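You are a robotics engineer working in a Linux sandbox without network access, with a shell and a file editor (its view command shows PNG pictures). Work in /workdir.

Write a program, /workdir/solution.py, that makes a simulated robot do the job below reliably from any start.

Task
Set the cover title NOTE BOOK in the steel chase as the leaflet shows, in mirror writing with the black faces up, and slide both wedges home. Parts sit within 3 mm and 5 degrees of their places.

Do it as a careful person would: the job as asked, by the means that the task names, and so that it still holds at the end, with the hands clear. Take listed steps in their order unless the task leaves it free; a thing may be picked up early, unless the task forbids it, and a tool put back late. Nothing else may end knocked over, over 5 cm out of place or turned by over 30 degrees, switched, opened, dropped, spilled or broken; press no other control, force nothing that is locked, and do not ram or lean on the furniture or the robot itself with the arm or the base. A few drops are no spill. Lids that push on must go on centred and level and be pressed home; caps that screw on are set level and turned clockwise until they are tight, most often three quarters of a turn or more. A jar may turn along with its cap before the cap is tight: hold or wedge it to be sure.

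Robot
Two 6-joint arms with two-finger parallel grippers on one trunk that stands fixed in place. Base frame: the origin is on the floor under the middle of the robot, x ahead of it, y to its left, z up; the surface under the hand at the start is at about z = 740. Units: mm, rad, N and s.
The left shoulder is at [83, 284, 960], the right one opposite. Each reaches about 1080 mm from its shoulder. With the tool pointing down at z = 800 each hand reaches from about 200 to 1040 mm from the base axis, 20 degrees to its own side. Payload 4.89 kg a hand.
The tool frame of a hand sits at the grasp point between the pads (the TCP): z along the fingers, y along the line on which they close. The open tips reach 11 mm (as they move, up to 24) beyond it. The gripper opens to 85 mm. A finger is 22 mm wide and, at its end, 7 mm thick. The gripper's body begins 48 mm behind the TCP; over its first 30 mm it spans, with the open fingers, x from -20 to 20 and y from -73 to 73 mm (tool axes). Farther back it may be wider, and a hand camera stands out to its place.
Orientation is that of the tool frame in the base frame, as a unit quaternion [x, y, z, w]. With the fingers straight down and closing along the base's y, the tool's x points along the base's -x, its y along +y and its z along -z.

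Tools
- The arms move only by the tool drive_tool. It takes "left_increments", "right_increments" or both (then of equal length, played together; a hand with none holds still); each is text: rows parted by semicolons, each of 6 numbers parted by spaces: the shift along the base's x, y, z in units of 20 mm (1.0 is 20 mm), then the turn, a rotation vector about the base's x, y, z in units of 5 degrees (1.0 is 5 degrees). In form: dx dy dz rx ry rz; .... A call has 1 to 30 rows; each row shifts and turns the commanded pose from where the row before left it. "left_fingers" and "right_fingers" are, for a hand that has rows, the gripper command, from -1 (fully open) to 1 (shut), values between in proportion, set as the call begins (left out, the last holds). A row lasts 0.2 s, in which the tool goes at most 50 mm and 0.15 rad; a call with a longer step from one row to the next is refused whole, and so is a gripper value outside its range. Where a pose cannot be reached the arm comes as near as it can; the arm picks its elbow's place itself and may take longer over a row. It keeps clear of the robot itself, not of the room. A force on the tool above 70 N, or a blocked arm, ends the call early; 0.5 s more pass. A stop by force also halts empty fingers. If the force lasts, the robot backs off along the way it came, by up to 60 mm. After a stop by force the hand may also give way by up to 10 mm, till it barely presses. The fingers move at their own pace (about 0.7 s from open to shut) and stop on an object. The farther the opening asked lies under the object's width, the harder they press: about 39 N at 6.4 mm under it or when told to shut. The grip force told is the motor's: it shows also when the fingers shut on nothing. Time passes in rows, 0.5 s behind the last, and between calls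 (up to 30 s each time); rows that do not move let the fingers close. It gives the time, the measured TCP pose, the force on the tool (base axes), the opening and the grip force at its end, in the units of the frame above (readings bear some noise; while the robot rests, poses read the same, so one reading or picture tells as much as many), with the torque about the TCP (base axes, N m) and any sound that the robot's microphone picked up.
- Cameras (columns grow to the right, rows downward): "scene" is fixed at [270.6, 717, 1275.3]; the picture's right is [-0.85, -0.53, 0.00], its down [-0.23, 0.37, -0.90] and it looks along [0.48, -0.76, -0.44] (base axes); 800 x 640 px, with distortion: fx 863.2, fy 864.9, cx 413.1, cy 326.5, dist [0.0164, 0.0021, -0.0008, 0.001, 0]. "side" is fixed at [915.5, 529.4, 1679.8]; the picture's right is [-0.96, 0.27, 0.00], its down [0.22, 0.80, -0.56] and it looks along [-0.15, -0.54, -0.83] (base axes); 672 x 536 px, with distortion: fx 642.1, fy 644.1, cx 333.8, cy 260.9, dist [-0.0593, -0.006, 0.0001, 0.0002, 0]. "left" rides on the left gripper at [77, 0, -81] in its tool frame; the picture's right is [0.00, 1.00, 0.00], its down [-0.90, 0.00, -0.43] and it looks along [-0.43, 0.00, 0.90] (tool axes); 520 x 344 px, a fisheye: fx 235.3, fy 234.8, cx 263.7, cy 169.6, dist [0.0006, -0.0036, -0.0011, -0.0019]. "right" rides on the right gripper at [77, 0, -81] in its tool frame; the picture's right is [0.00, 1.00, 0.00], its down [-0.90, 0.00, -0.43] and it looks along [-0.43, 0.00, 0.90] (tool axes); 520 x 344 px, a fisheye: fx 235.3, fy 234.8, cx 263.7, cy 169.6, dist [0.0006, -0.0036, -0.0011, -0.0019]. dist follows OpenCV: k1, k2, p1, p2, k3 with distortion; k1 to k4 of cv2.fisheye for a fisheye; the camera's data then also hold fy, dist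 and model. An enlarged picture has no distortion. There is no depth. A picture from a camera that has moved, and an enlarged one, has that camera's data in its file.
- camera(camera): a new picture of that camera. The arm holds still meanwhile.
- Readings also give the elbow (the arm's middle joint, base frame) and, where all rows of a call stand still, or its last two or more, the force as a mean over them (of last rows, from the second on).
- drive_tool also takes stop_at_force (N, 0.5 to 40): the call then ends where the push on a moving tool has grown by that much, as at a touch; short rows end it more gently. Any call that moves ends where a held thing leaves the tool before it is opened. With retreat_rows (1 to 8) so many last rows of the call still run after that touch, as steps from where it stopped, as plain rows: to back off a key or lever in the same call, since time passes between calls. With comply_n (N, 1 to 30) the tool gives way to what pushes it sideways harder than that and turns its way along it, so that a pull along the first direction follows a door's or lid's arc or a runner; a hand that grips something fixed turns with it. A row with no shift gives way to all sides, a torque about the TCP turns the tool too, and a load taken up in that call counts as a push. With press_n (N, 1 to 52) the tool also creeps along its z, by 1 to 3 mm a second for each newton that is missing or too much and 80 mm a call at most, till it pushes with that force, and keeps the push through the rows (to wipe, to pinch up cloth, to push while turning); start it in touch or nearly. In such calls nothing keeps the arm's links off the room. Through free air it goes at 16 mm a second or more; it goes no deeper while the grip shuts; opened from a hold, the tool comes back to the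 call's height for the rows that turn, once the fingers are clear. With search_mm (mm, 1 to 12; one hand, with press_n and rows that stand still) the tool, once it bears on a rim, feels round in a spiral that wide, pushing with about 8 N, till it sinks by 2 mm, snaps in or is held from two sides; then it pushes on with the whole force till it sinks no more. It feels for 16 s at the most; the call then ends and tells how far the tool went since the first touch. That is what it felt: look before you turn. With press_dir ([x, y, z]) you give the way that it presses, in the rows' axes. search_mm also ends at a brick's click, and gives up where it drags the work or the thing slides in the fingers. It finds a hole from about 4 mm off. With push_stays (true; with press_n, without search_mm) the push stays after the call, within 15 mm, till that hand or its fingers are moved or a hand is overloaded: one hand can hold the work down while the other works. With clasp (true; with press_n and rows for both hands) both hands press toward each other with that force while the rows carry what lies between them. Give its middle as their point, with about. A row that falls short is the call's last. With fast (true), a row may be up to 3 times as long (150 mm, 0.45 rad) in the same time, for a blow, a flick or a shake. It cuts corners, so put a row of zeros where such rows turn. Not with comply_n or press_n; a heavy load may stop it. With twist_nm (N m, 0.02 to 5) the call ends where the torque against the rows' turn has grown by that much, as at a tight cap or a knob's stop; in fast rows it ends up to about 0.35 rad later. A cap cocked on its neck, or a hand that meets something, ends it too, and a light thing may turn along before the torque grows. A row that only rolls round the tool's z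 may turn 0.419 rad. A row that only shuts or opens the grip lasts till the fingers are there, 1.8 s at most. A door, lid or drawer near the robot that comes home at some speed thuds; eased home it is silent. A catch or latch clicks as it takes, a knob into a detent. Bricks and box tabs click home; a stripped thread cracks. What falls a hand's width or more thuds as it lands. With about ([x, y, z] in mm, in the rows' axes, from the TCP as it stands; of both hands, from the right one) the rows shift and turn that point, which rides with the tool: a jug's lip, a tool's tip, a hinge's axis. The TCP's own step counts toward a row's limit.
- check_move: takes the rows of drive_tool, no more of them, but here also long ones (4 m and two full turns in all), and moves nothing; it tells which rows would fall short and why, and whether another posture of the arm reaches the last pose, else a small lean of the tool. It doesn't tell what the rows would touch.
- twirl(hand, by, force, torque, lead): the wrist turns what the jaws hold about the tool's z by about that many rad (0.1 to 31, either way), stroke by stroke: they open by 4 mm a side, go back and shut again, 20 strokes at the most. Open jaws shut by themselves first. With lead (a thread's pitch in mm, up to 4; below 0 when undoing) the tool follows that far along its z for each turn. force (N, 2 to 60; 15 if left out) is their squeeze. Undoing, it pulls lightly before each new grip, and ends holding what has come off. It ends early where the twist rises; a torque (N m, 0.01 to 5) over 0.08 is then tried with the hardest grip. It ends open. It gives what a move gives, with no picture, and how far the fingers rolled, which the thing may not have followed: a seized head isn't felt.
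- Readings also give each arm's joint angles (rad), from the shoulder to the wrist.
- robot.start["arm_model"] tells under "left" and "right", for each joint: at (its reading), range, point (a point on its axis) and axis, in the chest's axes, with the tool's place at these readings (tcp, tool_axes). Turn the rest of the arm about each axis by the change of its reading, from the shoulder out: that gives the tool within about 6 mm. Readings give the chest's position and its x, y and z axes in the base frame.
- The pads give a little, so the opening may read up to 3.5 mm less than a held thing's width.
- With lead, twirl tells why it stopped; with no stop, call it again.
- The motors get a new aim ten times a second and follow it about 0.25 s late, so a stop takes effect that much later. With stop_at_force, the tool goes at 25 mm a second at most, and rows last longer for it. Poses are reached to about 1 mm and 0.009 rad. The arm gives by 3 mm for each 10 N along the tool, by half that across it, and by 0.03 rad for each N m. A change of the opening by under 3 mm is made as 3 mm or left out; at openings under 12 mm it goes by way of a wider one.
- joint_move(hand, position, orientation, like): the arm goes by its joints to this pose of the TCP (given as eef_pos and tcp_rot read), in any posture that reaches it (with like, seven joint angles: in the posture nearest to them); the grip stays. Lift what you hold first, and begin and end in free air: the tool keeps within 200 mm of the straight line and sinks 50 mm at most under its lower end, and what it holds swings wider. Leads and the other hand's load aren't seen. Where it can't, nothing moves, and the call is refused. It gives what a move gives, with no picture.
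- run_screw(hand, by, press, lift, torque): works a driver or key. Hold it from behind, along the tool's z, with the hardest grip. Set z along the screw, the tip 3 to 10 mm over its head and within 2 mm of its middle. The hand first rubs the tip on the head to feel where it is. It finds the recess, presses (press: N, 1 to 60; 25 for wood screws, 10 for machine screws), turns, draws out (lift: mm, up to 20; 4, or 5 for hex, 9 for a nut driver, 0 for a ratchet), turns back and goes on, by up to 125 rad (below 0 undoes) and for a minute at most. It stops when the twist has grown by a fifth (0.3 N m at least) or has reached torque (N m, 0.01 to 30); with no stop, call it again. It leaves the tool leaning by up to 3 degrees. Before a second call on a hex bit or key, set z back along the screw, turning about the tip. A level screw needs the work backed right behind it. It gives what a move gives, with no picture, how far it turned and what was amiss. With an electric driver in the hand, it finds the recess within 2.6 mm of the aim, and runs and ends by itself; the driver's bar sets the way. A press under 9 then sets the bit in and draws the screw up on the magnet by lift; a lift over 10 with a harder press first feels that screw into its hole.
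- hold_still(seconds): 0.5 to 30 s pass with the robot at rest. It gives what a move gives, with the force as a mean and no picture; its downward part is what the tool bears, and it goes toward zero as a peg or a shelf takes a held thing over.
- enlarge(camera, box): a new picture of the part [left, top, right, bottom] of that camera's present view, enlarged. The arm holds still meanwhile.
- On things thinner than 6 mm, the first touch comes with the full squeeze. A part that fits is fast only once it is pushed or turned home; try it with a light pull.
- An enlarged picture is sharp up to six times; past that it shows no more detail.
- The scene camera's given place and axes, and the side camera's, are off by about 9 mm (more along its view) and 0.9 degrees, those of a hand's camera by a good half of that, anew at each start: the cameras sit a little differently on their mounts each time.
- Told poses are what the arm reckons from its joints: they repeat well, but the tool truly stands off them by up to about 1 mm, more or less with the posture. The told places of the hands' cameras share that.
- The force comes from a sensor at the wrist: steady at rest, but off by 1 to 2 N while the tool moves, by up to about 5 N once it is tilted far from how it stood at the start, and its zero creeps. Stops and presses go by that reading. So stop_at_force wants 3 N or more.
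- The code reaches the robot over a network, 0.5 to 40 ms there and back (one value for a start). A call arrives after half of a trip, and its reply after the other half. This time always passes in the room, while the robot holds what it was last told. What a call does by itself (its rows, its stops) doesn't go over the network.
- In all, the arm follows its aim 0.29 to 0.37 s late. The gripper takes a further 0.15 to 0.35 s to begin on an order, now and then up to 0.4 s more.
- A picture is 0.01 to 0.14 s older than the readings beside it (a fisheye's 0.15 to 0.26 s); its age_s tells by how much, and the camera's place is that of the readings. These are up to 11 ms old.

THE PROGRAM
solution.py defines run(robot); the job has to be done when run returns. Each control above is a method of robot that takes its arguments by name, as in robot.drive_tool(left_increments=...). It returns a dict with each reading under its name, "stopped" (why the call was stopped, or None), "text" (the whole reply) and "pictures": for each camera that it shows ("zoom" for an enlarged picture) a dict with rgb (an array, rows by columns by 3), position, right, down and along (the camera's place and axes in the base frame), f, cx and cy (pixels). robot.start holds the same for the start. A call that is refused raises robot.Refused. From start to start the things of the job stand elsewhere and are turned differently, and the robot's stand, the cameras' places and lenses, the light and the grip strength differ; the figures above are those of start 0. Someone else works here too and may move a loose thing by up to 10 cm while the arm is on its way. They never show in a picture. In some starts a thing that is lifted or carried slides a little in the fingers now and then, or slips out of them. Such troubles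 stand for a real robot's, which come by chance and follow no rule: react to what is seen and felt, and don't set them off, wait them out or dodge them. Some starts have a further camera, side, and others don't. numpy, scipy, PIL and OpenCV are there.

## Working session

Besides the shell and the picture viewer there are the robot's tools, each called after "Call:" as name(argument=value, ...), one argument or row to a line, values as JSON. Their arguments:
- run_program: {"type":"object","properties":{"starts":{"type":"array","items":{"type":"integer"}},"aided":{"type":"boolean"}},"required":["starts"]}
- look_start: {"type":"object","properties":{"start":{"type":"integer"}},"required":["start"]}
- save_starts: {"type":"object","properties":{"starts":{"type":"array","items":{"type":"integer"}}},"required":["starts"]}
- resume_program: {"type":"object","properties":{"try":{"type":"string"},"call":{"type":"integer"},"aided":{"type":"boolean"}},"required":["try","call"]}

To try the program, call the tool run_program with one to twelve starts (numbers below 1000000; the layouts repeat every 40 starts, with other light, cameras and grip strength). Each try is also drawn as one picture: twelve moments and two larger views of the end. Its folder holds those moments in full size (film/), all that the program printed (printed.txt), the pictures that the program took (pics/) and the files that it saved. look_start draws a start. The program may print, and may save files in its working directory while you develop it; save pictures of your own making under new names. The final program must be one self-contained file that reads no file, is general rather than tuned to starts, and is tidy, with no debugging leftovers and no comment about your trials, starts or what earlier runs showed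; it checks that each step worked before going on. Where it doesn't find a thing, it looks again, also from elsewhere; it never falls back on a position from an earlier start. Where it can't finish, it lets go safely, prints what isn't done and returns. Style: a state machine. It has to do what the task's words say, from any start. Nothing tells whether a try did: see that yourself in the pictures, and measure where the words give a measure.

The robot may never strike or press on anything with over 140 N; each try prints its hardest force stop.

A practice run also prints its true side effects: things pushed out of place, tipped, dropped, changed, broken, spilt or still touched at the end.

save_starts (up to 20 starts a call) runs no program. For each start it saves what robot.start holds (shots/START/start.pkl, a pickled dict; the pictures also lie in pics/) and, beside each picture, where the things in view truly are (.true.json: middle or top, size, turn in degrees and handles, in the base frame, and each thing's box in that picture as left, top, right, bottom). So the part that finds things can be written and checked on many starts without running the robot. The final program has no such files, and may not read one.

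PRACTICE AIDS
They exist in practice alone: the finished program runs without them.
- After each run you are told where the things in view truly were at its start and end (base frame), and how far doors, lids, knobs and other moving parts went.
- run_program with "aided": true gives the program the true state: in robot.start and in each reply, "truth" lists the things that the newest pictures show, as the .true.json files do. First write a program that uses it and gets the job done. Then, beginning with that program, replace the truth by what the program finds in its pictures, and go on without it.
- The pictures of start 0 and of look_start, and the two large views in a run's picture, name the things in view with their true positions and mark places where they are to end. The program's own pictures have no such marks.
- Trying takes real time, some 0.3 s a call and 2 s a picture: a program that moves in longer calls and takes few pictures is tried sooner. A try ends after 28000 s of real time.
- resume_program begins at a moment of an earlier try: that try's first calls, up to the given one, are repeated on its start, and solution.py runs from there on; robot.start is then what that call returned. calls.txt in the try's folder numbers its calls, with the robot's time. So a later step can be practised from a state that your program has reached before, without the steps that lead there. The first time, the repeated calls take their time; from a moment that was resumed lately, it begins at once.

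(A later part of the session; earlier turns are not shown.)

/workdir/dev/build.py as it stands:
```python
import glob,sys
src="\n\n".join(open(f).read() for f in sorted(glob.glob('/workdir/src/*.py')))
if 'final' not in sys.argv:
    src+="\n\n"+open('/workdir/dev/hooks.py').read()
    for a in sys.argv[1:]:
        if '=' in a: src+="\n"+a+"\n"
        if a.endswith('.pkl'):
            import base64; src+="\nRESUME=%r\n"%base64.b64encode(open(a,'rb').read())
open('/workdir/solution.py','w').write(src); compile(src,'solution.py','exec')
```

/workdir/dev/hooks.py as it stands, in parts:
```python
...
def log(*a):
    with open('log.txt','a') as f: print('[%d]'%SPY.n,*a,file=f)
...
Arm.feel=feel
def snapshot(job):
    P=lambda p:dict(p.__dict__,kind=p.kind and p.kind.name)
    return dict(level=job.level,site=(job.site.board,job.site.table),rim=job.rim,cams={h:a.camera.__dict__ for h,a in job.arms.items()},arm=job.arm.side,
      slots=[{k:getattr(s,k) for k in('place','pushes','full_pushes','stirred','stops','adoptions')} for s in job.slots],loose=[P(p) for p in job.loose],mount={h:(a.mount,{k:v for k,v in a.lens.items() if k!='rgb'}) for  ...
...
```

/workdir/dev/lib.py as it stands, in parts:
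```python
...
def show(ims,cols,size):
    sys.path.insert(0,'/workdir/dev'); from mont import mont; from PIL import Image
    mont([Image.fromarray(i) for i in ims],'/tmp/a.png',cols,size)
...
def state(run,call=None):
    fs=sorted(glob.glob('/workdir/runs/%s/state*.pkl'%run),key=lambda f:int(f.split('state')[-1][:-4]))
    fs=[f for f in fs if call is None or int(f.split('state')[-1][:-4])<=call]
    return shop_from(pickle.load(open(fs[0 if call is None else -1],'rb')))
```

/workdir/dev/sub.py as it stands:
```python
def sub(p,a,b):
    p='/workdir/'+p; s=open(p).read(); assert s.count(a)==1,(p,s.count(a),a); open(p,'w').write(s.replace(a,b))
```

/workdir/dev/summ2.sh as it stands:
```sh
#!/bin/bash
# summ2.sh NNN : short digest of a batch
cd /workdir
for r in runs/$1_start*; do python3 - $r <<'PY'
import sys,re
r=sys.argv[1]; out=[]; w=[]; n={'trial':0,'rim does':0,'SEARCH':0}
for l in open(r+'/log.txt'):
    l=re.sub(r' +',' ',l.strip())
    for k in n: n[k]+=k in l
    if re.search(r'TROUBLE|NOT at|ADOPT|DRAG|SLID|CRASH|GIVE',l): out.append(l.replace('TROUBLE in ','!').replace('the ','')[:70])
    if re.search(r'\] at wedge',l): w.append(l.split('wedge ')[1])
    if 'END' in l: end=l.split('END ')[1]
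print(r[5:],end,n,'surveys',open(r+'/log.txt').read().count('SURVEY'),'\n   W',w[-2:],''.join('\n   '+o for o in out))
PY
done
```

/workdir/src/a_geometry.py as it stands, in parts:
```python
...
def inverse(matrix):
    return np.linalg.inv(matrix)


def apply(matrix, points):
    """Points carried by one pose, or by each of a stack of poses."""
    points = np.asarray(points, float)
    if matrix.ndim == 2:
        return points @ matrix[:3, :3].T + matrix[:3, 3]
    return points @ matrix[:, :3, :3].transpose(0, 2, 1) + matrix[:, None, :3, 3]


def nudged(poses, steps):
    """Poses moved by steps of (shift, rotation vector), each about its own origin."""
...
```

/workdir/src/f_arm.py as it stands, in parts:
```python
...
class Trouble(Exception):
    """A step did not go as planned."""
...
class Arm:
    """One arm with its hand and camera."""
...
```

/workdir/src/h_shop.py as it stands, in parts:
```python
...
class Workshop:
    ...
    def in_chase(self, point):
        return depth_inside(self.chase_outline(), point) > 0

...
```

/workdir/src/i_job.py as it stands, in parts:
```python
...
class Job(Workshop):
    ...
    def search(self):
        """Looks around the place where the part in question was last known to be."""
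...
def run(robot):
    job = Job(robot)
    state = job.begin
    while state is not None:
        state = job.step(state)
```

Call:
run_program(
  starts=[41,82,123,164,205,246,288,329,370,411,453,494],
  aided=true,
)

```text
start 41: the program ran to its end; ended at 1141 s after 550 calls; force stops 0; side effects: none; picture: runs/017_start41/film.png
truly, at the start (base frame, mm): steel chase middle [730.0, -263.0, 761.0], turned -88.0 degrees; long beech bar middle [920.0, -514.0, 761.0], turned -84.0 degrees; short beech block middle [694.0, -472.0, 761.0], turned 9.0 degrees; lead spacer middle [669.0, 45.0, 761.0], turned -170.0 degrees; brass letter e middle [819.0, 126.0, 764.0], turned -88.0 degrees; brass letter t middle [731.0, 99.0, 764.0], turned -49.0 degrees; brass letter o middle [779.0, 7.0, 764.0], turned -54.0 degrees; brass letter n middle [625.0, 150.0, 764.0], turned -92.0 degrees; lead spacer middle [869.0, 135.0, 761.0], turned -34.0 degrees; brass letter k middle [857.0, -120.0, 764.0], turned 127.0 degrees; brass letter o middle [906.0, 51.0, 764.0], turned -23.0 degrees; brass letter o middle [594.0, -28.0, 752.0], turned 70.0 degrees; brass letter b middle [756.0, 153.0, 764.0], turned -49.0 degrees; brass line rule middle [824.0, -488.0, 764.0], turned 88.0 degrees; short tapered stick middle [590.0, -322.0, 757.0], turned -74.0 degrees; long tapered stick middle [761.0, -460.0, 761.0], turned -90.0 degrees
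truly, at the end (base frame, mm): steel chase middle [730.0, -263.0, 761.0], turned -88.0 degrees; long beech bar middle [785.0, -243.0, 768.0], turned -88.0 degrees; short beech block middle [744.0, -192.0, 768.0], turned -88.0 degrees; lead spacer middle [761.0, -215.0, 768.0], turned -88.0 degrees; brass letter e middle [762.0, -232.0, 771.0], turned -88.0 degrees; brass letter t middle [762.0, -251.0, 771.0], turned -88.0 degrees; brass letter o middle [729.0, -259.0, 771.0], turned 92.0 degrees; brass letter n middle [763.0, -297.0, 771.0], turned 92.0 degrees; lead spacer middle [728.0, -216.0, 768.0], turned 92.0 degrees; brass letter k middle [728.0, -236.0, 771.0], turned -88.0 degrees; brass letter o middle [730.0, -281.0, 771.0], turned -88.0 degrees; brass letter o middle [763.0, -273.0, 771.0], turned 92.0 degrees; brass letter b middle [730.0, -301.0, 771.0], turned -88.0 degrees; brass line rule middle [746.0, -258.0, 771.0], turned 92.0 degrees; short tapered stick middle [758.0, -321.0, 768.0], turned -88.0 degrees; long tapered stick middle [695.0, -245.0, 768.0], turned -88.0 degrees
The forme is set and locked.

start 82: the program ran to its end; ended at 1520 s after 698 calls; force stops 0; side effects: none; picture: runs/017_start82/film.png
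truly, at the start (base frame, mm): steel chase middle [781.0, -170.0, 761.0], turned -90.0 degrees; long beech bar middle [948.0, -484.0, 761.0], turned 60.0 degrees; short beech block middle [721.0, -476.0, 761.0], turned -61.0 degrees; lead spacer middle [630.0, 75.0, 749.0], turned 174.0 degrees; brass letter e middle [787.0, 211.0, 764.0], turned -76.0 degrees; brass letter t middle [880.0, 142.0, 764.0], turned -92.0 degrees; brass letter o middle [849.0, 97.0, 764.0], turned -105.0 degrees; brass letter n middle [628.0, -91.0, 753.0], turned 71.0 degrees; lead spacer middle [923.0, 138.0, 761.0], turned -2.0 degrees; brass letter k middle [904.0, 28.0, 764.0], turned -132.0 degrees; brass letter o middle [861.0, 186.0, 764.0], turned 69.0 degrees; brass letter o middle [704.0, 211.0, 764.0], turned 90.0 degrees; brass letter b middle [776.0, 170.0, 764.0], turned -120.0 degrees; brass line rule middle [872.0, -455.0, 764.0], turned -97.0 degrees; short tapered stick middle [621.0, -253.0, 749.0], turned -127.0 degrees; long tapered stick middle [811.0, -410.0, 761.0], turned -90.0 degrees
truly, at the end (base frame, mm): steel chase middle [781.0, -170.0, 761.0], turned -90.0 degrees; long beech bar middle [836.0, -151.0, 768.0], turned -90.0 degrees; short beech block middle [797.0, -100.0, 768.0], turned -90.0 degrees; lead spacer middle [813.0, -123.0, 768.0], turned 90.0 degrees; brass letter e middle [813.0, -140.0, 771.0], turned -90.0 degrees; brass letter t middle [813.0, -159.0, 771.0], turned -90.0 degrees; brass letter o middle [813.0, -181.0, 771.0], turned -90.0 degrees; brass letter n middle [813.0, -205.0, 771.0], turned -90.0 degrees; lead spacer middle [780.0, -123.0, 768.0], turned -90.0 degrees; brass letter k middle [780.0, -143.0, 771.0],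 turned -90.0 degrees; brass letter o middle [780.0, -188.0, 771.0], turned -90.0 degrees; brass letter o middle [780.0, -166.0, 771.0], turned 90.0 degrees; brass letter b middle [780.0, -209.0, 771.0], turned -90.0 degrees; brass line rule middle [797.0, -165.0, 771.0], turned -90.0 degrees; short tapered stick middle [807.0, -229.0, 768.0], turned -90.0 degrees; long tapered stick middle [747.0, -151.0, 768.0], turned -90.0 degrees
The forme is set and locked.

start 123: the program ran to its end; ended at 1360 s after 650 calls; force stops 0; side effects: none; picture: runs/017_start123/film.png
truly, at the start (base frame, mm): steel chase middle [731.0, -170.0, 761.0], turned -90.0 degrees; long beech bar middle [824.0, -519.0, 761.0], turned -167.0 degrees; short beech block middle [576.0, -396.0, 749.0], turned 34.0 degrees; lead spacer middle [618.0, -65.0, 761.0], turned 166.0 degrees; brass letter e middle [730.0, 208.0, 764.0], turned 102.0 degrees; brass letter t middle [902.0, 99.0, 764.0], turned 11.0 degrees; brass letter o middle [844.0, 206.0, 764.0], turned -135.0 degrees; brass letter n middle [588.0, -249.0, 753.0], turned 29.0 degrees; lead spacer middle [852.0, 115.0, 761.0], turned 28.0 degrees; brass letter k middle [883.0, 8.0, 764.0], turned 37.0 degrees; brass letter o middle [773.0, 149.0, 764.0], turned -85.0 degrees; brass letter o middle [633.0, -14.0, 764.0], turned -113.0 degrees; brass letter b middle [789.0, 89.0, 764.0], turned 14.0 degrees; brass line rule middle [856.0, -409.0, 764.0], turned 28.0 degrees; short tapered stick middle [638.0, -486.0, 761.0], turned 155.0 degrees; long tapered stick middle [724.0, -347.0, 761.0], turned 143.0 degrees
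truly, at the end (base frame, mm): steel chase middle [731.0, -170.0, 761.0], turned -90.0 degrees; long beech bar middle [786.0, -151.0, 768.0], turned 90.0 degrees; short beech block middle [747.0, -100.0, 768.0], turned 90.0 degrees; lead spacer middle [764.0, -123.0, 768.0], turned -90.0 degrees; brass letter e middle [764.0, -141.0, 771.0], turned -90.0 degrees; brass letter t middle [764.0, -160.0, 771.0], turned -90.0 degrees; brass letter o middle [730.0, -188.0, 771.0], turned 90.0 degrees; brass letter n middle [764.0, -205.0, 771.0], turned 90.0 degrees; lead spacer middle [730.0, -123.0, 768.0], turned -90.0 degrees; brass letter k middle [730.0, -144.0, 771.0], turned -90.0 degrees; brass letter o middle [730.0, -166.0, 771.0], turned -90.0 degrees; brass letter o middle [764.0, -181.0, 771.0], turned -90.0 degrees; brass letter b middle [730.0, -209.0, 771.0], turned -90.0 degrees; brass line rule middle [747.0, -165.0, 771.0], turned -90.0 degrees; short tapered stick middle [757.0, -229.0, 768.0], turned -90.0 degrees; long tapered stick middle [697.0, -151.0, 768.0], turned -90.0 degrees
The forme is set and locked.

start 164: the program ran to its end; ended at 1134 s after 550 calls; force stops 0; side effects: none; picture: runs/017_start164/film.png
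truly, at the start (base frame, mm): steel chase middle [631.0, -220.0, 761.0], turned -90.0 degrees; long beech bar middle [826.0, -492.0, 761.0], turned -17.0 degrees; short beech block middle [484.0, -223.0, 755.0], turned -49.0 degrees; lead spacer middle [514.0, -42.0, 761.0], turned 116.0 degrees; brass letter e middle [823.0, 24.0, 764.0], turned 29.0 degrees; brass letter t middle [648.0, -34.0, 764.0], turned 51.0 degrees; brass letter o middle [722.0, 176.0, 764.0], turned 70.0 degrees; brass letter n middle [594.0, 171.0, 764.0], turned 0.0 degrees; lead spacer middle [694.0, 6.0, 761.0], turned -67.0 degrees; brass letter k middle [750.0, -200.0, 764.0], turned -179.0 degrees; brass letter o middle [643.0, 173.0, 764.0], turned -136.0 degrees; brass letter o middle [485.0, -155.0, 751.0], turned -6.0 degrees; brass letter b middle [747.0, 88.0, 764.0], turned 3.0 degrees; brass line rule middle [721.0, -460.0, 764.0], turned -90.0 degrees; short tapered stick middle [474.0, -440.0, 749.0], turned -132.0 degrees; long tapered stick middle [661.0, -460.0, 761.0], turned -90.0 degrees
truly, at the end (base frame, mm): steel chase middle [631.0, -220.0, 761.0], turned -90.0 degrees; long beech bar middle [686.0, -201.0, 768.0], turned 90.0 degrees; short beech block middle [647.0, -150.0, 768.0], turned -90.0 degrees; lead spacer middle [663.0, -173.0, 768.0], turned -90.0 degrees; brass letter e middle [663.0, -191.0, 771.0], turned -90.0 degrees; brass letter t middle [663.0, -210.0, 771.0], turned -90.0 degrees; brass letter o middle [630.0, -238.0, 771.0], turned 90.0 degrees; brass letter n middle [663.0, -255.0, 771.0], turned 90.0 degrees; lead spacer middle [630.0, -173.0, 768.0], turned 90.0 degrees; brass letter k middle [630.0, -194.0, 771.0], turned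 -90.0 degrees; brass letter o middle [630.0, -216.0, 771.0], turned -90.0 degrees; brass letter o middle [663.0, -231.0, 771.0], turned 90.0 degrees; brass letter b middle [630.0, -259.0, 771.0], turned -90.0 degrees; brass line rule middle [647.0, -216.0, 771.0], turned -90.0 degrees; short tapered stick middle [657.0, -279.0, 768.0], turned -90.0 degrees; long tapered stick middle [597.0, -201.0, 768.0], turned -90.0 degrees
The forme is set and locked.

start 205: the program ran to its end; ended at 1262 s after 592 calls; force stops 0; side effects: none; picture: runs/017_start205/film.png
truly, at the start (base frame, mm): steel chase middle [666.0, -250.0, 761.0], turned 180.0 degrees; long beech bar middle [856.0, -542.0, 761.0], turned -67.0 degrees; short beech block middle [533.0, -417.0, 755.0], turned 133.0 degrees; lead spacer middle [622.0, 21.0, 761.0], turned 119.0 degrees; brass letter e middle [760.0, 14.0, 764.0], turned 23.0 degrees; brass letter t middle [852.0, 78.0, 764.0], turned 171.0 degrees; brass letter o middle [804.0, 122.0, 764.0], turned -128.0 degrees; brass letter n middle [531.0, -60.0, 753.0], turned 63.0 degrees; lead spacer middle [682.0, -86.0, 761.0], turned -150.0 degrees; brass letter k middle [808.0, -227.0, 764.0], turned 30.0 degrees; brass letter o middle [712.0, 23.0, 764.0], turned -5.0 degrees; brass letter o middle [597.0, -367.0, 764.0], turned -53.0 degrees; brass letter b middle [708.0, 154.0, 764.0], turned 156.0 degrees; brass line rule middle [700.0, -365.0, 764.0], turned 8.0 degrees; short tapered stick middle [590.0, -516.0, 761.0], turned -44.0 degrees; long tapered stick middle [755.0, -572.0, 761.0], turned -61.0 degrees
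truly, at the end (base frame, mm): steel chase middle [666.0, -250.0, 761.0], turned 180.0 degrees; long beech bar middle [684.0, -305.0, 768.0], turned 180.0 degrees; short beech block middle [736.0, -266.0, 768.0], turned 0.0 degrees; lead spacer middle [713.0, -249.0, 768.0], turned 0.0 degrees; brass letter e middle [695.0, -283.0, 771.0], turned 180.0 degrees; brass letter t middle [676.0, -283.0, 771.0], turned 180.0 degrees; brass letter o middle [648.0, -249.0, 771.0], turned 180.0 degrees; brass letter n middle [631.0, -282.0, 771.0], turned 0.0 degrees; lead spacer middle [713.0, -283.0, 768.0], turned 0.0 degrees; brass letter k middle [692.0, -249.0, 771.0], turned 180.0 degrees; brass letter o middle [670.0, -249.0, 771.0], turned 0.0 degrees; brass letter o middle [655.0, -283.0, 771.0], turned 0.0 degrees; brass letter b middle [627.0, -249.0, 771.0], turned 180.0 degrees; brass line rule middle [670.0, -266.0, 771.0], turned 0.0 degrees; short tapered stick middle [607.0, -276.0, 768.0], turned 180.0 degrees; long tapered stick middle [685.0, -216.0, 768.0], turned 180.0 degrees
The forme is set and locked.

start 246: the program ran to its end; ended at 1337 s after 615 calls; force stops 0; side effects: none; picture: runs/017_start246/film.png
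truly, at the start (base frame, mm): steel chase middle [681.0, -170.0, 761.0], turned -90.0 degrees; long beech bar middle [849.0, -505.0, 761.0], turned -170.0 degrees; short beech block middle [566.0, -318.0, 761.0], turned 50.0 degrees; lead spacer middle [586.0, 103.0, 761.0], turned -123.0 degrees; brass letter e middle [907.0, 82.0, 753.0], turned 105.0 degrees; brass letter t middle [811.0, 68.0, 764.0], turned 107.0 degrees; brass letter o middle [758.0, 167.0, 764.0], turned 170.0 degrees; brass letter n middle [539.0, -240.0, 753.0], turned -147.0 degrees; lead spacer middle [713.0, 103.0, 761.0], turned 88.0 degrees; brass letter k middle [775.0, -316.0, 764.0], turned -171.0 degrees; brass letter o middle [674.0, 207.0, 764.0], turned 135.0 degrees; brass letter o middle [536.0, 196.0, 751.0], turned -24.0 degrees; brass letter b middle [766.0, 101.0, 764.0], turned -144.0 degrees; brass line rule middle [808.0, -458.0, 764.0], turned -179.0 degrees; short tapered stick middle [650.0, -356.0, 761.0], turned 18.0 degrees; long tapered stick middle [797.0, -397.0, 761.0], turned 3.0 degrees
truly, at the end (base frame, mm): steel chase middle [681.0, -170.0, 761.0], turned -90.0 degrees; long beech bar middle [736.0, -151.0, 768.0], turned -90.0 degrees; short beech block middle [697.0, -100.0, 768.0], turned -90.0 degrees; lead spacer middle [680.0, -123.0, 768.0], turned 90.0 degrees; brass letter e middle [714.0, -140.0, 771.0], turned -90.0 degrees; brass letter t middle [714.0, -159.0, 771.0], turned -90.0 degrees; brass letter o middle [714.0, -181.0, 771.0], turned 90.0 degrees; brass letter n middle [714.0, -205.0, 771.0], turned 90.0 degrees; lead spacer middle [714.0, -123.0, 768.0], turned -90.0 degrees; brass letter k middle [680.0, -143.0, 771.0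], turned -90.0 degrees; brass letter o middle [680.0, -166.0, 771.0], turned 90.0 degrees; brass letter o middle [680.0, -188.0, 771.0], turned -90.0 degrees; brass letter b middle [680.0, -209.0, 771.0], turned -90.0 degrees; brass line rule middle [697.0, -166.0, 771.0], turned -90.0 degrees; short tapered stick middle [707.0, -229.0, 768.0], turned -90.0 degrees; long tapered stick middle [647.0, -151.0, 768.0], turned -90.0 degrees
The forme is set and locked.

start 288: the program ran to its end; ended at 1262 s after 569 calls; force stops 0; side effects: none; picture: runs/017_start288/film.png
truly, at the start (base frame, mm): steel chase middle [681.0, -70.0, 761.0], turned -90.0 degrees; long beech bar middle [861.0, -362.0, 761.0], turned -60.0 degrees; short beech block middle [657.0, -252.0, 761.0], turned -177.0 degrees; lead spacer middle [522.0, 138.0, 749.0], turned -163.0 degrees; brass letter e middle [685.0, 159.0, 764.0], turned 119.0 degrees; brass letter t middle [668.0, 61.0, 764.0], turned -163.0 degrees; brass letter o middle [828.0, 243.0, 764.0], turned -175.0 degrees; brass letter n middle [625.0, 67.0, 764.0], turned -4.0 degrees; lead spacer middle [674.0, 285.0, 761.0], turned 65.0 degrees; brass letter k middle [777.0, 64.0, 764.0], turned -76.0 degrees; brass letter o middle [873.0, 255.0, 764.0], turned 174.0 degrees; brass letter o middle [569.0, -144.0, 764.0], turned 4.0 degrees; brass letter b middle [792.0, 310.0, 764.0], turned 160.0 degrees; brass line rule middle [771.0, -310.0, 764.0], turned -90.0 degrees; short tapered stick middle [568.0, -291.0, 761.0], turned -4.0 degrees; long tapered stick middle [681.0, -415.0, 761.0], turned 59.0 degrees
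truly, at the end (base frame, mm): steel chase middle [681.0, -70.0, 761.0], turned -90.0 degrees; long beech bar middle [736.0, -51.0, 768.0], turned -90.0 degrees; short beech block middle [697.0, 0.0, 768.0], turned 90.0 degrees; lead spacer middle [680.0, -23.0, 768.0], turned 90.0 degrees; brass letter e middle [714.0, -40.0, 771.0], turned -90.0 degrees; brass letter t middle [714.0, -59.0, 771.0], turned -90.0 degrees; brass letter o middle [680.0, -66.0, 771.0], turned 90.0 degrees; brass letter n middle [714.0, -105.0, 771.0], turned 90.0 degrees; lead spacer middle [714.0, -23.0, 768.0], turned 90.0 degrees; brass letter k middle [680.0, -43.0, 771.0], turned -90.0 degrees; brass letter o middle [680.0, -88.0, 771.0], turned -90.0 degrees; brass letter o middle [714.0, -81.0, 771.0], turned -90.0 degrees; brass letter b middle [680.0, -109.0, 771.0], turned -90.0 degrees; brass line rule middle [697.0, -66.0, 771.0], turned -90.0 degrees; short tapered stick middle [707.0, -129.0, 768.0], turned -90.0 degrees; long tapered stick middle [647.0, -51.0, 768.0], turned -90.0 degrees
The forme is set and locked.

start 329: the program ran to its end; ended at 1255 s after 580 calls; force stops 0; side effects: none; picture: runs/017_start329/film.png
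truly, at the start (base frame, mm): steel chase middle [731.0, -70.0, 761.0], turned -90.0 degrees; long beech bar middle [855.0, -414.0, 761.0], turned -8.0 degrees; short beech block middle [617.0, -260.0, 761.0], turned -67.0 degrees; lead spacer middle [591.0, 95.0, 749.0], turned 119.0 degrees; brass letter e middle [887.0, 225.0, 764.0], turned 71.0 degrees; brass letter t middle [743.0, 179.0, 764.0], turned 127.0 degrees; brass letter o middle [808.0, 313.0, 764.0], turned 107.0 degrees; brass letter n middle [674.0, 265.0, 764.0], turned -55.0 degrees; lead spacer middle [754.0, 310.0, 761.0], turned -153.0 degrees; brass letter k middle [903.0, -89.0, 764.0], turned -54.0 degrees; brass letter o middle [866.0, 169.0, 764.0], turned -163.0 degrees; brass letter o middle [588.0, -180.0, 752.0], turned -18.0 degrees; brass letter b middle [829.0, 232.0, 764.0], turned -49.0 degrees; brass line rule middle [848.0, -327.0, 764.0], turned 8.0 degrees; short tapered stick middle [608.0, -329.0, 760.0], turned 65.0 degrees; long tapered stick middle [761.0, -310.0, 761.0], turned -90.0 degrees
truly, at the end (base frame, mm): steel chase middle [731.0, -70.0, 761.0], turned -90.0 degrees; long beech bar middle [786.0, -51.0, 768.0], turned -90.0 degrees; short beech block middle [747.0, 0.0, 768.0], turned -90.0 degrees; lead spacer middle [763.0, -23.0, 768.0], turned -90.0 degrees; brass letter e middle [763.0, -40.0, 771.0], turned -90.0 degrees; brass letter t middle [763.0, -59.0, 771.0], turned -90.0 degrees; brass letter o middle [730.0, -88.0, 771.0], turned 90.0 degrees; brass letter n middle [763.0, -105.0, 771.0], turned 90.0 degrees; lead spacer middle [730.0, -23.0, 768.0], turned -90.0 degrees; brass letter k middle [730.0, -43.0, 771.0], turned -90.0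 degrees; brass letter o middle [730.0, -66.0, 771.0], turned 90.0 degrees; brass letter o middle [763.0, -81.0, 771.0], turned 90.0 degrees; brass letter b middle [730.0, -109.0, 771.0], turned -90.0 degrees; brass line rule middle [747.0, -66.0, 771.0], turned -90.0 degrees; short tapered stick middle [757.0, -129.0, 768.0], turned -90.0 degrees; long tapered stick middle [697.0, -51.0, 768.0], turned -90.0 degrees
The forme is set and locked.

start 370: the program ran to its end; ended at 1311 s after 594 calls; force stops 0; side effects: none; picture: runs/017_start370/film.png
truly, at the start (base frame, mm): steel chase middle [731.0, -70.0, 761.0], turned -90.0 degrees; long beech bar middle [918.0, -377.0, 761.0], turned -88.0 degrees; short beech block middle [583.0, -307.0, 755.0], turned -145.0 degrees; lead spacer middle [693.0, 250.0, 761.0], turned -40.0 degrees; brass letter e middle [758.0, 171.0, 764.0], turned 33.0 degrees; brass letter t middle [794.0, 254.0, 764.0], turned -80.0 degrees; brass letter o middle [802.0, 205.0, 764.0], turned 151.0 degrees; brass letter n middle [587.0, -47.0, 752.0], turned 57.0 degrees; lead spacer middle [827.0, 318.0, 761.0], turned -85.0 degrees; brass letter k middle [776.0, 92.0, 764.0], turned -168.0 degrees; brass letter o middle [889.0, 261.0, 764.0], turned 137.0 degrees; brass letter o middle [639.0, 269.0, 764.0], turned 39.0 degrees; brass letter b middle [945.0, 216.0, 758.0], turned 52.0 degrees; brass line rule middle [821.0, -310.0, 764.0], turned -90.0 degrees; short tapered stick middle [668.0, -284.0, 761.0], turned -141.0 degrees; long tapered stick middle [727.0, -417.0, 761.0], turned -13.0 degrees
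truly, at the end (base frame, mm): steel chase middle [731.0, -70.0, 761.0], turned -90.0 degrees; long beech bar middle [786.0, -51.0, 768.0], turned 90.0 degrees; short beech block middle [747.0, 0.0, 768.0], turned 90.0 degrees; lead spacer middle [763.0, -23.0, 768.0], turned 90.0 degrees; brass letter e middle [763.0, -41.0, 771.0], turned -90.0 degrees; brass letter t middle [763.0, -59.0, 771.0], turned -90.0 degrees; brass letter o middle [763.0, -81.0, 771.0], turned -90.0 degrees; brass letter n middle [763.0, -105.0, 771.0], turned 90.0 degrees; lead spacer middle [730.0, -23.0, 768.0], turned -90.0 degrees; brass letter k middle [730.0, -43.0, 771.0], turned -90.0 degrees; brass letter o middle [730.0, -88.0, 771.0], turned -90.0 degrees; brass letter o middle [730.0, -66.0, 771.0], turned -90.0 degrees; brass letter b middle [730.0, -109.0, 771.0], turned -90.0 degrees; brass line rule middle [747.0, -65.0, 771.0], turned -90.0 degrees; short tapered stick middle [757.0, -129.0, 768.0], turned -90.0 degrees; long tapered stick middle [697.0, -51.0, 768.0], turned -90.0 degrees
The forme is set and locked.

start 411: the program ran to its end; ended at 1199 s after 596 calls; force stops 0; side effects: none; picture: runs/017_start411/film.png
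truly, at the start (base frame, mm): steel chase middle [781.0, -220.0, 761.0], turned -90.0 degrees; long beech bar middle [957.0, -541.0, 761.0], turned 157.0 degrees; short beech block middle [637.0, -293.0, 749.0], turned -176.0 degrees; lead spacer middle [753.0, 19.0, 761.0], turned 18.0 degrees; brass letter e middle [960.0, 76.0, 764.0], turned -113.0 degrees; brass letter t middle [852.0, 16.0, 764.0], turned -116.0 degrees; brass letter o middle [880.0, 94.0, 764.0], turned 148.0 degrees; brass letter n middle [634.0, 66.0, 752.0], turned -127.0 degrees; lead spacer middle [779.0, 172.0, 761.0], turned 89.0 degrees; brass letter k middle [882.0, -26.0, 764.0], turned 100.0 degrees; brass letter o middle [812.0, -84.0, 764.0], turned 25.0 degrees; brass letter o middle [674.0, -87.0, 764.0], turned -96.0 degrees; brass letter b middle [814.0, 81.0, 764.0], turned 145.0 degrees; brass line rule middle [871.0, -460.0, 764.0], turned -90.0 degrees; short tapered stick middle [709.0, -536.0, 761.0], turned -106.0 degrees; long tapered stick middle [810.0, -460.0, 761.0], turned -90.0 degrees
truly, at the end (base frame, mm): steel chase middle [781.0, -220.0, 761.0], turned -90.0 degrees; long beech bar middle [836.0, -202.0, 768.0], turned -90.0 degrees; short beech block middle [796.0, -150.0, 768.0], turned 90.0 degrees; lead spacer middle [813.0, -173.0, 768.0], turned 90.0 degrees; brass letter e middle [813.0, -190.0, 771.0], turned -90.0 degrees; brass letter t middle [813.0, -209.0, 771.0], turned -90.0 degrees; brass letter o middle [780.0, -216.0, 771.0], turned -90.0 degrees; brass letter n middle [813.0, -255.0, 771.0], turned -90.0 degrees; lead spacer middle [780.0, -173.0, 768.0], turned 90.0 degrees; brass letter k middle [780.0, -193.0, 771.0], turned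 -90.0 degrees; brass letter o middle [813.0, -231.0, 771.0], turned -90.0 degrees; brass letter o middle [780.0, -238.0, 771.0], turned -90.0 degrees; brass letter b middle [780.0, -259.0, 771.0], turned -90.0 degrees; brass line rule middle [797.0, -215.0, 771.0], turned 90.0 degrees; short tapered stick middle [807.0, -279.0, 768.0], turned -90.0 degrees; long tapered stick middle [747.0, -201.0, 768.0], turned -90.0 degrees
The forme is set and locked.

start 453: the program ran to its end; ended at 1138 s after 563 calls; force stops 0; side effects: none; picture: runs/017_start453/film.png
truly, at the start (base frame, mm): steel chase middle [631.0, -170.0, 761.0], turned -90.0 degrees; long beech bar middle [835.0, -466.0, 760.0], turned 6.0 degrees; short beech block middle [496.0, -286.0, 757.0], turned 104.0 degrees; lead spacer middle [573.0, 2.0, 761.0], turned 131.0 degrees; brass letter e middle [861.0, 97.0, 753.0], turned -102.0 degrees; brass letter t middle [678.0, 154.0, 764.0], turned -156.0 degrees; brass letter o middle [642.0, 76.0, 764.0], turned 156.0 degrees; brass letter n middle [496.0, -16.0, 757.0], turned 172.0 degrees; lead spacer middle [796.0, 131.0, 761.0], turned 179.0 degrees; brass letter k middle [793.0, -70.0, 764.0], turned 10.0 degrees; brass letter o middle [614.0, 178.0, 764.0], turned 163.0 degrees; brass letter o middle [487.0, -78.0, 752.0], turned -123.0 degrees; brass letter b middle [733.0, 107.0, 764.0], turned 178.0 degrees; brass line rule middle [765.0, -513.0, 764.0], turned -15.0 degrees; short tapered stick middle [527.0, -346.0, 761.0], turned -122.0 degrees; long tapered stick middle [639.0, -519.0, 761.0], turned -137.0 degrees
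truly, at the end (base frame, mm): steel chase middle [631.0, -170.0, 761.0], turned -90.0 degrees; long beech bar middle [686.0, -152.0, 768.0], turned 90.0 degrees; short beech block middle [647.0, -100.0, 768.0], turned 90.0 degrees; lead spacer middle [664.0, -123.0, 768.0], turned 90.0 degrees; brass letter e middle [664.0, -140.0, 771.0], turned -90.0 degrees; brass letter t middle [664.0, -159.0, 771.0], turned -90.0 degrees; brass letter o middle [630.0, -166.0, 771.0], turned -90.0 degrees; brass letter n middle [664.0, -205.0, 771.0], turned -90.0 degrees; lead spacer middle [630.0, -123.0, 768.0], turned 90.0 degrees; brass letter k middle [630.0, -143.0, 771.0], turned -90.0 degrees; brass letter o middle [630.0, -188.0, 771.0], turned -90.0 degrees; brass letter o middle [664.0, -181.0, 771.0], turned -90.0 degrees; brass letter b middle [630.0, -209.0, 771.0], turned -90.0 degrees; brass line rule middle [647.0, -166.0, 771.0], turned -90.0 degrees; short tapered stick middle [657.0, -229.0, 768.0], turned -90.0 degrees; long tapered stick middle [597.0, -151.0, 768.0], turned -90.0 degrees
The forme is set and locked.

start 494: the program ran to its end; ended at 1130 s after 537 calls; force stops 0; side effects: none; picture: runs/017_start494/film.png
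truly, at the start (base frame, mm): steel chase middle [731.0, -120.0, 761.0], turned -90.0 degrees; long beech bar middle [881.0, -360.0, 761.0], turned -90.0 degrees; short beech block middle [574.0, -129.0, 749.0], turned 145.0 degrees; lead spacer middle [633.0, 252.0, 761.0], turned -44.0 degrees; brass letter e middle [767.0, 160.0, 764.0], turned 176.0 degrees; brass letter t middle [717.0, 11.0, 764.0], turned 118.0 degrees; brass letter o middle [718.0, 156.0, 764.0], turned 47.0 degrees; brass letter n middle [575.0, 93.0, 752.0], turned -95.0 degrees; lead spacer middle [736.0, 236.0, 761.0], turned -124.0 degrees; brass letter k middle [866.0, -154.0, 764.0], turned 49.0 degrees; brass letter o middle [722.0, 82.0, 764.0], turned 0.0 degrees; brass letter o middle [591.0, -39.0, 752.0], turned 168.0 degrees; brass letter b middle [828.0, 269.0, 764.0], turned -21.0 degrees; brass line rule middle [826.0, -402.0, 764.0], turned -69.0 degrees; short tapered stick middle [707.0, -462.0, 761.0], turned -86.0 degrees; long tapered stick middle [760.0, -360.0, 761.0], turned -90.0 degrees
truly, at the end (base frame, mm): steel chase middle [731.0, -120.0, 761.0], turned -90.0 degrees; long beech bar middle [786.0, -102.0, 768.0], turned 90.0 degrees; short beech block middle [747.0, -50.0, 768.0], turned -90.0 degrees; lead spacer middle [730.0, -73.0, 768.0], turned 90.0 degrees; brass letter e middle [764.0, -90.0, 771.0], turned -90.0 degrees; brass letter t middle [764.0, -109.0, 771.0], turned -90.0 degrees; brass letter o middle [730.0, -138.0, 771.0], turned -90.0 degrees; brass letter n middle [764.0, -155.0, 771.0], turned -90.0 degrees; lead spacer middle [764.0, -73.0, 768.0], turned -90.0 degrees; brass letter k middle [730.0, -93.0, 771.0], turned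 -90.0 degrees; brass letter o middle [730.0, -116.0, 771.0], turned -90.0 degrees; brass letter o middle [764.0, -131.0, 771.0], turned -90.0 degrees; brass letter b middle [730.0, -159.0, 771.0], turned -90.0 degrees; brass line rule middle [747.0, -116.0, 771.0], turned -90.0 degrees; short tapered stick middle [757.0, -179.0, 768.0], turned -90.0 degrees; long tapered stick middle [697.0, -101.0, 768.0], turned -90.0 degrees
The forme is set and locked.
```

```bash
cd /workdir; dev/summ2.sh 017
```

```text
017_start123 calls 650 pics 141 sim 1360.2 real 1491 cpu 149 troubles 4 {'trial': 0, 'rim does': 1, 'SEARCH': 4} surveys 1 
   W ['r1.00 [-0.7 -0. ] 0.0deg', 'r1.00 [-0.7 -0.8] 0.0deg'] 
   [58] !pick : fingers did not close on part
   [160] !pick : part slipped out of fingers
   [303] !carry : part slipped out of fingers
   [339] !pick : part slipped out of fingers
017_start164 calls 550 pics 117 sim 1134.2 real 1285 cpu 122 troubles 2 {'trial': 0, 'rim does': 0, 'SEARCH': 2} surveys 1 
   W ['r0.99 [-1.4 0.2] 0.0deg', 'r1.00 [-0.6 -0.7] 0.0deg'] 
   [81] !pick : fingers did not close on part
   [301] !carry : part slipped out of fingers
017_start205 calls 592 pics 129 sim 1262.2 real 1406 cpu 138 troubles 3 {'trial': 1, 'rim does': 3, 'SEARCH': 3} surveys 1 
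   W ['r1.00 [-0.8 0.3] 0.0deg', 'r0.99 [ 0.4 -1.3] 0.0deg'] 
   [103] !pick : fingers did not close on part
   [244] !carry : part slipped out of fingers
   [269] !pick : part slipped out of fingers
017_start246 calls 615 pics 140 sim 1337.0 real 1471 cpu 157 troubles 1 {'trial': 0, 'rim does': 0, 'SEARCH': 7} surveys 1 
   W ['r1.00 [-0.9 -0. ] 0.0deg', 'r1.00 [-0.3 -1.1] 0.0deg'] 
   [174] !carry : part slipped out of fingers
017_start288 calls 569 pics 116 sim 1261.6 real 1415 cpu 125 troubles 1 {'trial': 0, 'rim does': 0, 'SEARCH': 1} surveys 1 
   W ['r0.99 [-1.7 0. ] 0.0deg', 'r1.00 [-0.1 -1.2] 0.0deg'] 
   [177] !pick : fingers met something on way to part
017_start329 calls 580 pics 118 sim 1254.8 real 1373 cpu 127 troubles 0 {'trial': 0, 'rim does': 0, 'SEARCH': 0} surveys 1 
   W ['r1.00 [-0.7 0.3] 0.0deg', 'r1.00 [ 0.3 -1.4] 0.0deg'] 
017_start370 calls 594 pics 115 sim 1311.0 real 1392 cpu 124 troubles 0 {'trial': 0, 'rim does': 0, 'SEARCH': 0} surveys 1 
   W ['r0.99 [-1.2 0.4] 0.0deg', 'r1.00 [-0.1 -1.9] 0.0deg'] 
017_start41 calls 550 pics 114 sim 1140.5 real 1325 cpu 130 troubles 0 {'trial': 1, 'rim does': 1, 'SEARCH': 0} surveys 1 
   W ['r1.00 [-0.4 0.3] 0.0deg', 'r1.00 [-0.4 -1.3] 0.0deg'] 
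017_start411 calls 596 pics 136 sim 1198.7 real 1337 cpu 127 troubles 1 {'trial': 1, 'rim does': 8, 'SEARCH': 2} surveys 1 
   W ['r1.00 [-1.2 -0.1] 0.0deg', 'r1.00 [-0.3 -1.3] 0.0deg'] 
   [548] !carry : part slipped out of fingers
017_start453 calls 563 pics 124 sim 1137.9 real 1317 cpu 127 troubles 0 {'trial': 0, 'rim does': 5, 'SEARCH': 0} surveys 1 
   W ['r1.00 [-0.9 0. ] 0.0deg', 'r1.00 [-0.3 -1.2] 0.0deg'] 
017_start494 calls 537 pics 112 sim 1130.4 real 1279 cpu 118 troubles 0 {'trial': 0, 'rim does': 0, 'SEARCH': 0} surveys 1 
   W ['r1.00 [-0.6 0.7] 0.0deg', 'r1.00 [-0.7 -1.3] 0.0deg'] 
017_start82 calls 698 pics 152 sim 1520.1 real 1560 cpu 156 troubles 4 {'trial': 1, 'rim does': 0, 'SEARCH': 6} surveys 1 
   W ['r1.00 [-1.2 -0.2] 0.0deg', 'r1.00 [-0.6 -1.1] 0.0deg'] 
   [347] !carry : part slipped out of fingers
   [362] !pick : part slipped out of fingers
   [461] !pick : part slipped out of fingers
   [571] !pick : part slipped out of fingers
```

```bash
cd /workdir; export OMP_NUM_THREADS=1; cat > /tmp/t.py <<'EOF'
import sys,re; sys.path.insert(0,'/workdir/dev')
from lib import *
for f in sorted(glob.glob('/workdir/runs/01[467]_start*/log.txt')):
    L=[re.sub(r' +',' ',l.strip()) for l in open(f)]; run=f.split('/')[-2]; w=None
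    for i,l in enumerate(L):
        if 'slipped' in l:
            w=w or state(run)
            before=[x for x in L[:i] if '] rec' in x][-1]; after=next(x for x in L[i:] if '] rec' in x)
            row=re.search(r'row (\d+)',L[i-1]); 
            P=[np.array(re.search(r'r\d\.\d\d \[(.*?)\]',x)[1].split(),float) for x in (before,after)]
            uv=apply(inverse(w.chase),P[1])*[1,-1,1]
            print(run[9:],l.split(']')[0][1:],l.split()[3],'row',row and row[1],before.split()[4],'->',after.split()[4],'moved %.0f'%np.linalg.norm(P[1]-P[0]),'uv',uv.round().astype(int),'IN' if w.in_chase(P[1]) else '',re.search(r'tilt \d+',after)[0])
EOF
python3 /tmp/t.py
```

```text
25 641 carry row 14 wedge -> wedge moved 99 uv [270 -20   3]  tilt 180
27 386 pick row 5 O -> O moved 5 uv [-131   92    3]  tilt 0
29 103 pick row 5 spacer -> spacer moved 3 uv [-106   38    2]  tilt 0
29 299 pick row 5 K -> O moved 233 uv [-241    3    3]  tilt 0
29 409 pick row 5 B -> B moved 5 uv [-171  -44    3]  tilt 0
29 425 carry row 9 B -> B moved 133 uv [-91  62   3]  tilt 0
12 120 carry row 6 spacer -> spacer moved 4 uv [-41 -65   2]  tilt 0
31 351 pick row 5 O -> O moved 0 uv [ 188 -367    3]  tilt 0
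31 451 carry row 11 short -> short moved 212 uv [115 146  21]  tilt 0
35 403 carry row 6 B -> B moved 74 uv [-206  -15    3]  tilt 0
35 417 carry row 8 B -> B moved 154 uv [-91  89   3]  tilt 0
123 160 pick row 5 E -> O moved 114 uv [-292  -48    3]  tilt 0
123 303 carry row 9 N -> N moved 115 uv [102 173   3]  tilt 0
123 339 pick row 5 rule -> rule moved 1 uv [324 -60   3]  tilt 0
164 301 carry row 6 spacer -> spacer moved 95 uv [-79  75   1]  tilt 90
205 244 carry row 11 N -> N moved 106 uv [124 298   6]  tilt 90
205 269 pick row 6 N -> N moved 3 uv [288 221  -9]  tilt 0
246 174 carry row 13 E -> E moved 229 uv [64 77  9] IN tilt 90
411 548 carry row 19 wedge -> wedge moved 328 uv [256  -6   4]  tilt 90
82 347 carry row 14 spacer -> spacer moved 329 uv [-81 220 -11]  tilt 90
82 362 pick row 6 spacer -> spacer moved 20 uv [-70 203 -11]  tilt 90
82 461 pick row 6 O -> O moved 235 uv [-296  142    3]  tilt 0
82 571 pick row 6 short -> long moved 247 uv [325  35   2]  tilt 0
```

```bash
cd /workdir; cat > /tmp/e6.py <<'EOF'
import sys; sys.path.insert(0,'/workdir/dev')
from sub import sub
sub('dev/hooks.py','''def snapshot(job):''','''DROPS=0; DROP_FROM=0; RNG=None; DROPPED=set()
_drive=Arm.drive
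def drive(s,path,opening=None,**o):
    global RNG
    j=JOB
    if DROPS and s.load is not None and j.face is None and j.goal is not None and not o and len(path)>4 and j.slot not in DROPPED and j.slots.index(j.slot)>=DROP_FROM and np.linalg.norm((path[-1]-j.goal[0])[:2,3])<40 and j.in_chase(path[-1][:3,3]):
        if RNG is None: RNG=np.random.default_rng(int(abs(j.rim[0,3])*1000))
        DROPPED.add(j.slot)
        if RNG.random()<DROPS:
            k=max(1,len(path)-int(RNG.integers(2,7))); w=s.opening
            _drive(s,path[:k]); s.load=None
            tail=nudged(path[k:],np.tile(np.append(RNG.normal(0,5,2),[0,*RNG.normal(0,.06,3)]),(len(path)-k,1)))
            _drive(s,tail,w+8); _drive(s,[s.tool],0)
            log('   INJECTED',j.slot.kind.name)
            raise Trouble('the part slipped out of the fingers')
    return _drive(s,path,opening,**o)
Arm.drive=drive
def snapshot(job):''')
EOF
python3 /tmp/e6.py; python3 dev/build.py VERBOSE=2 KEEP=True DROPS=0.55 DROP_FROM=2 MAX_CALLS=1400
```

```text
(no output)
```

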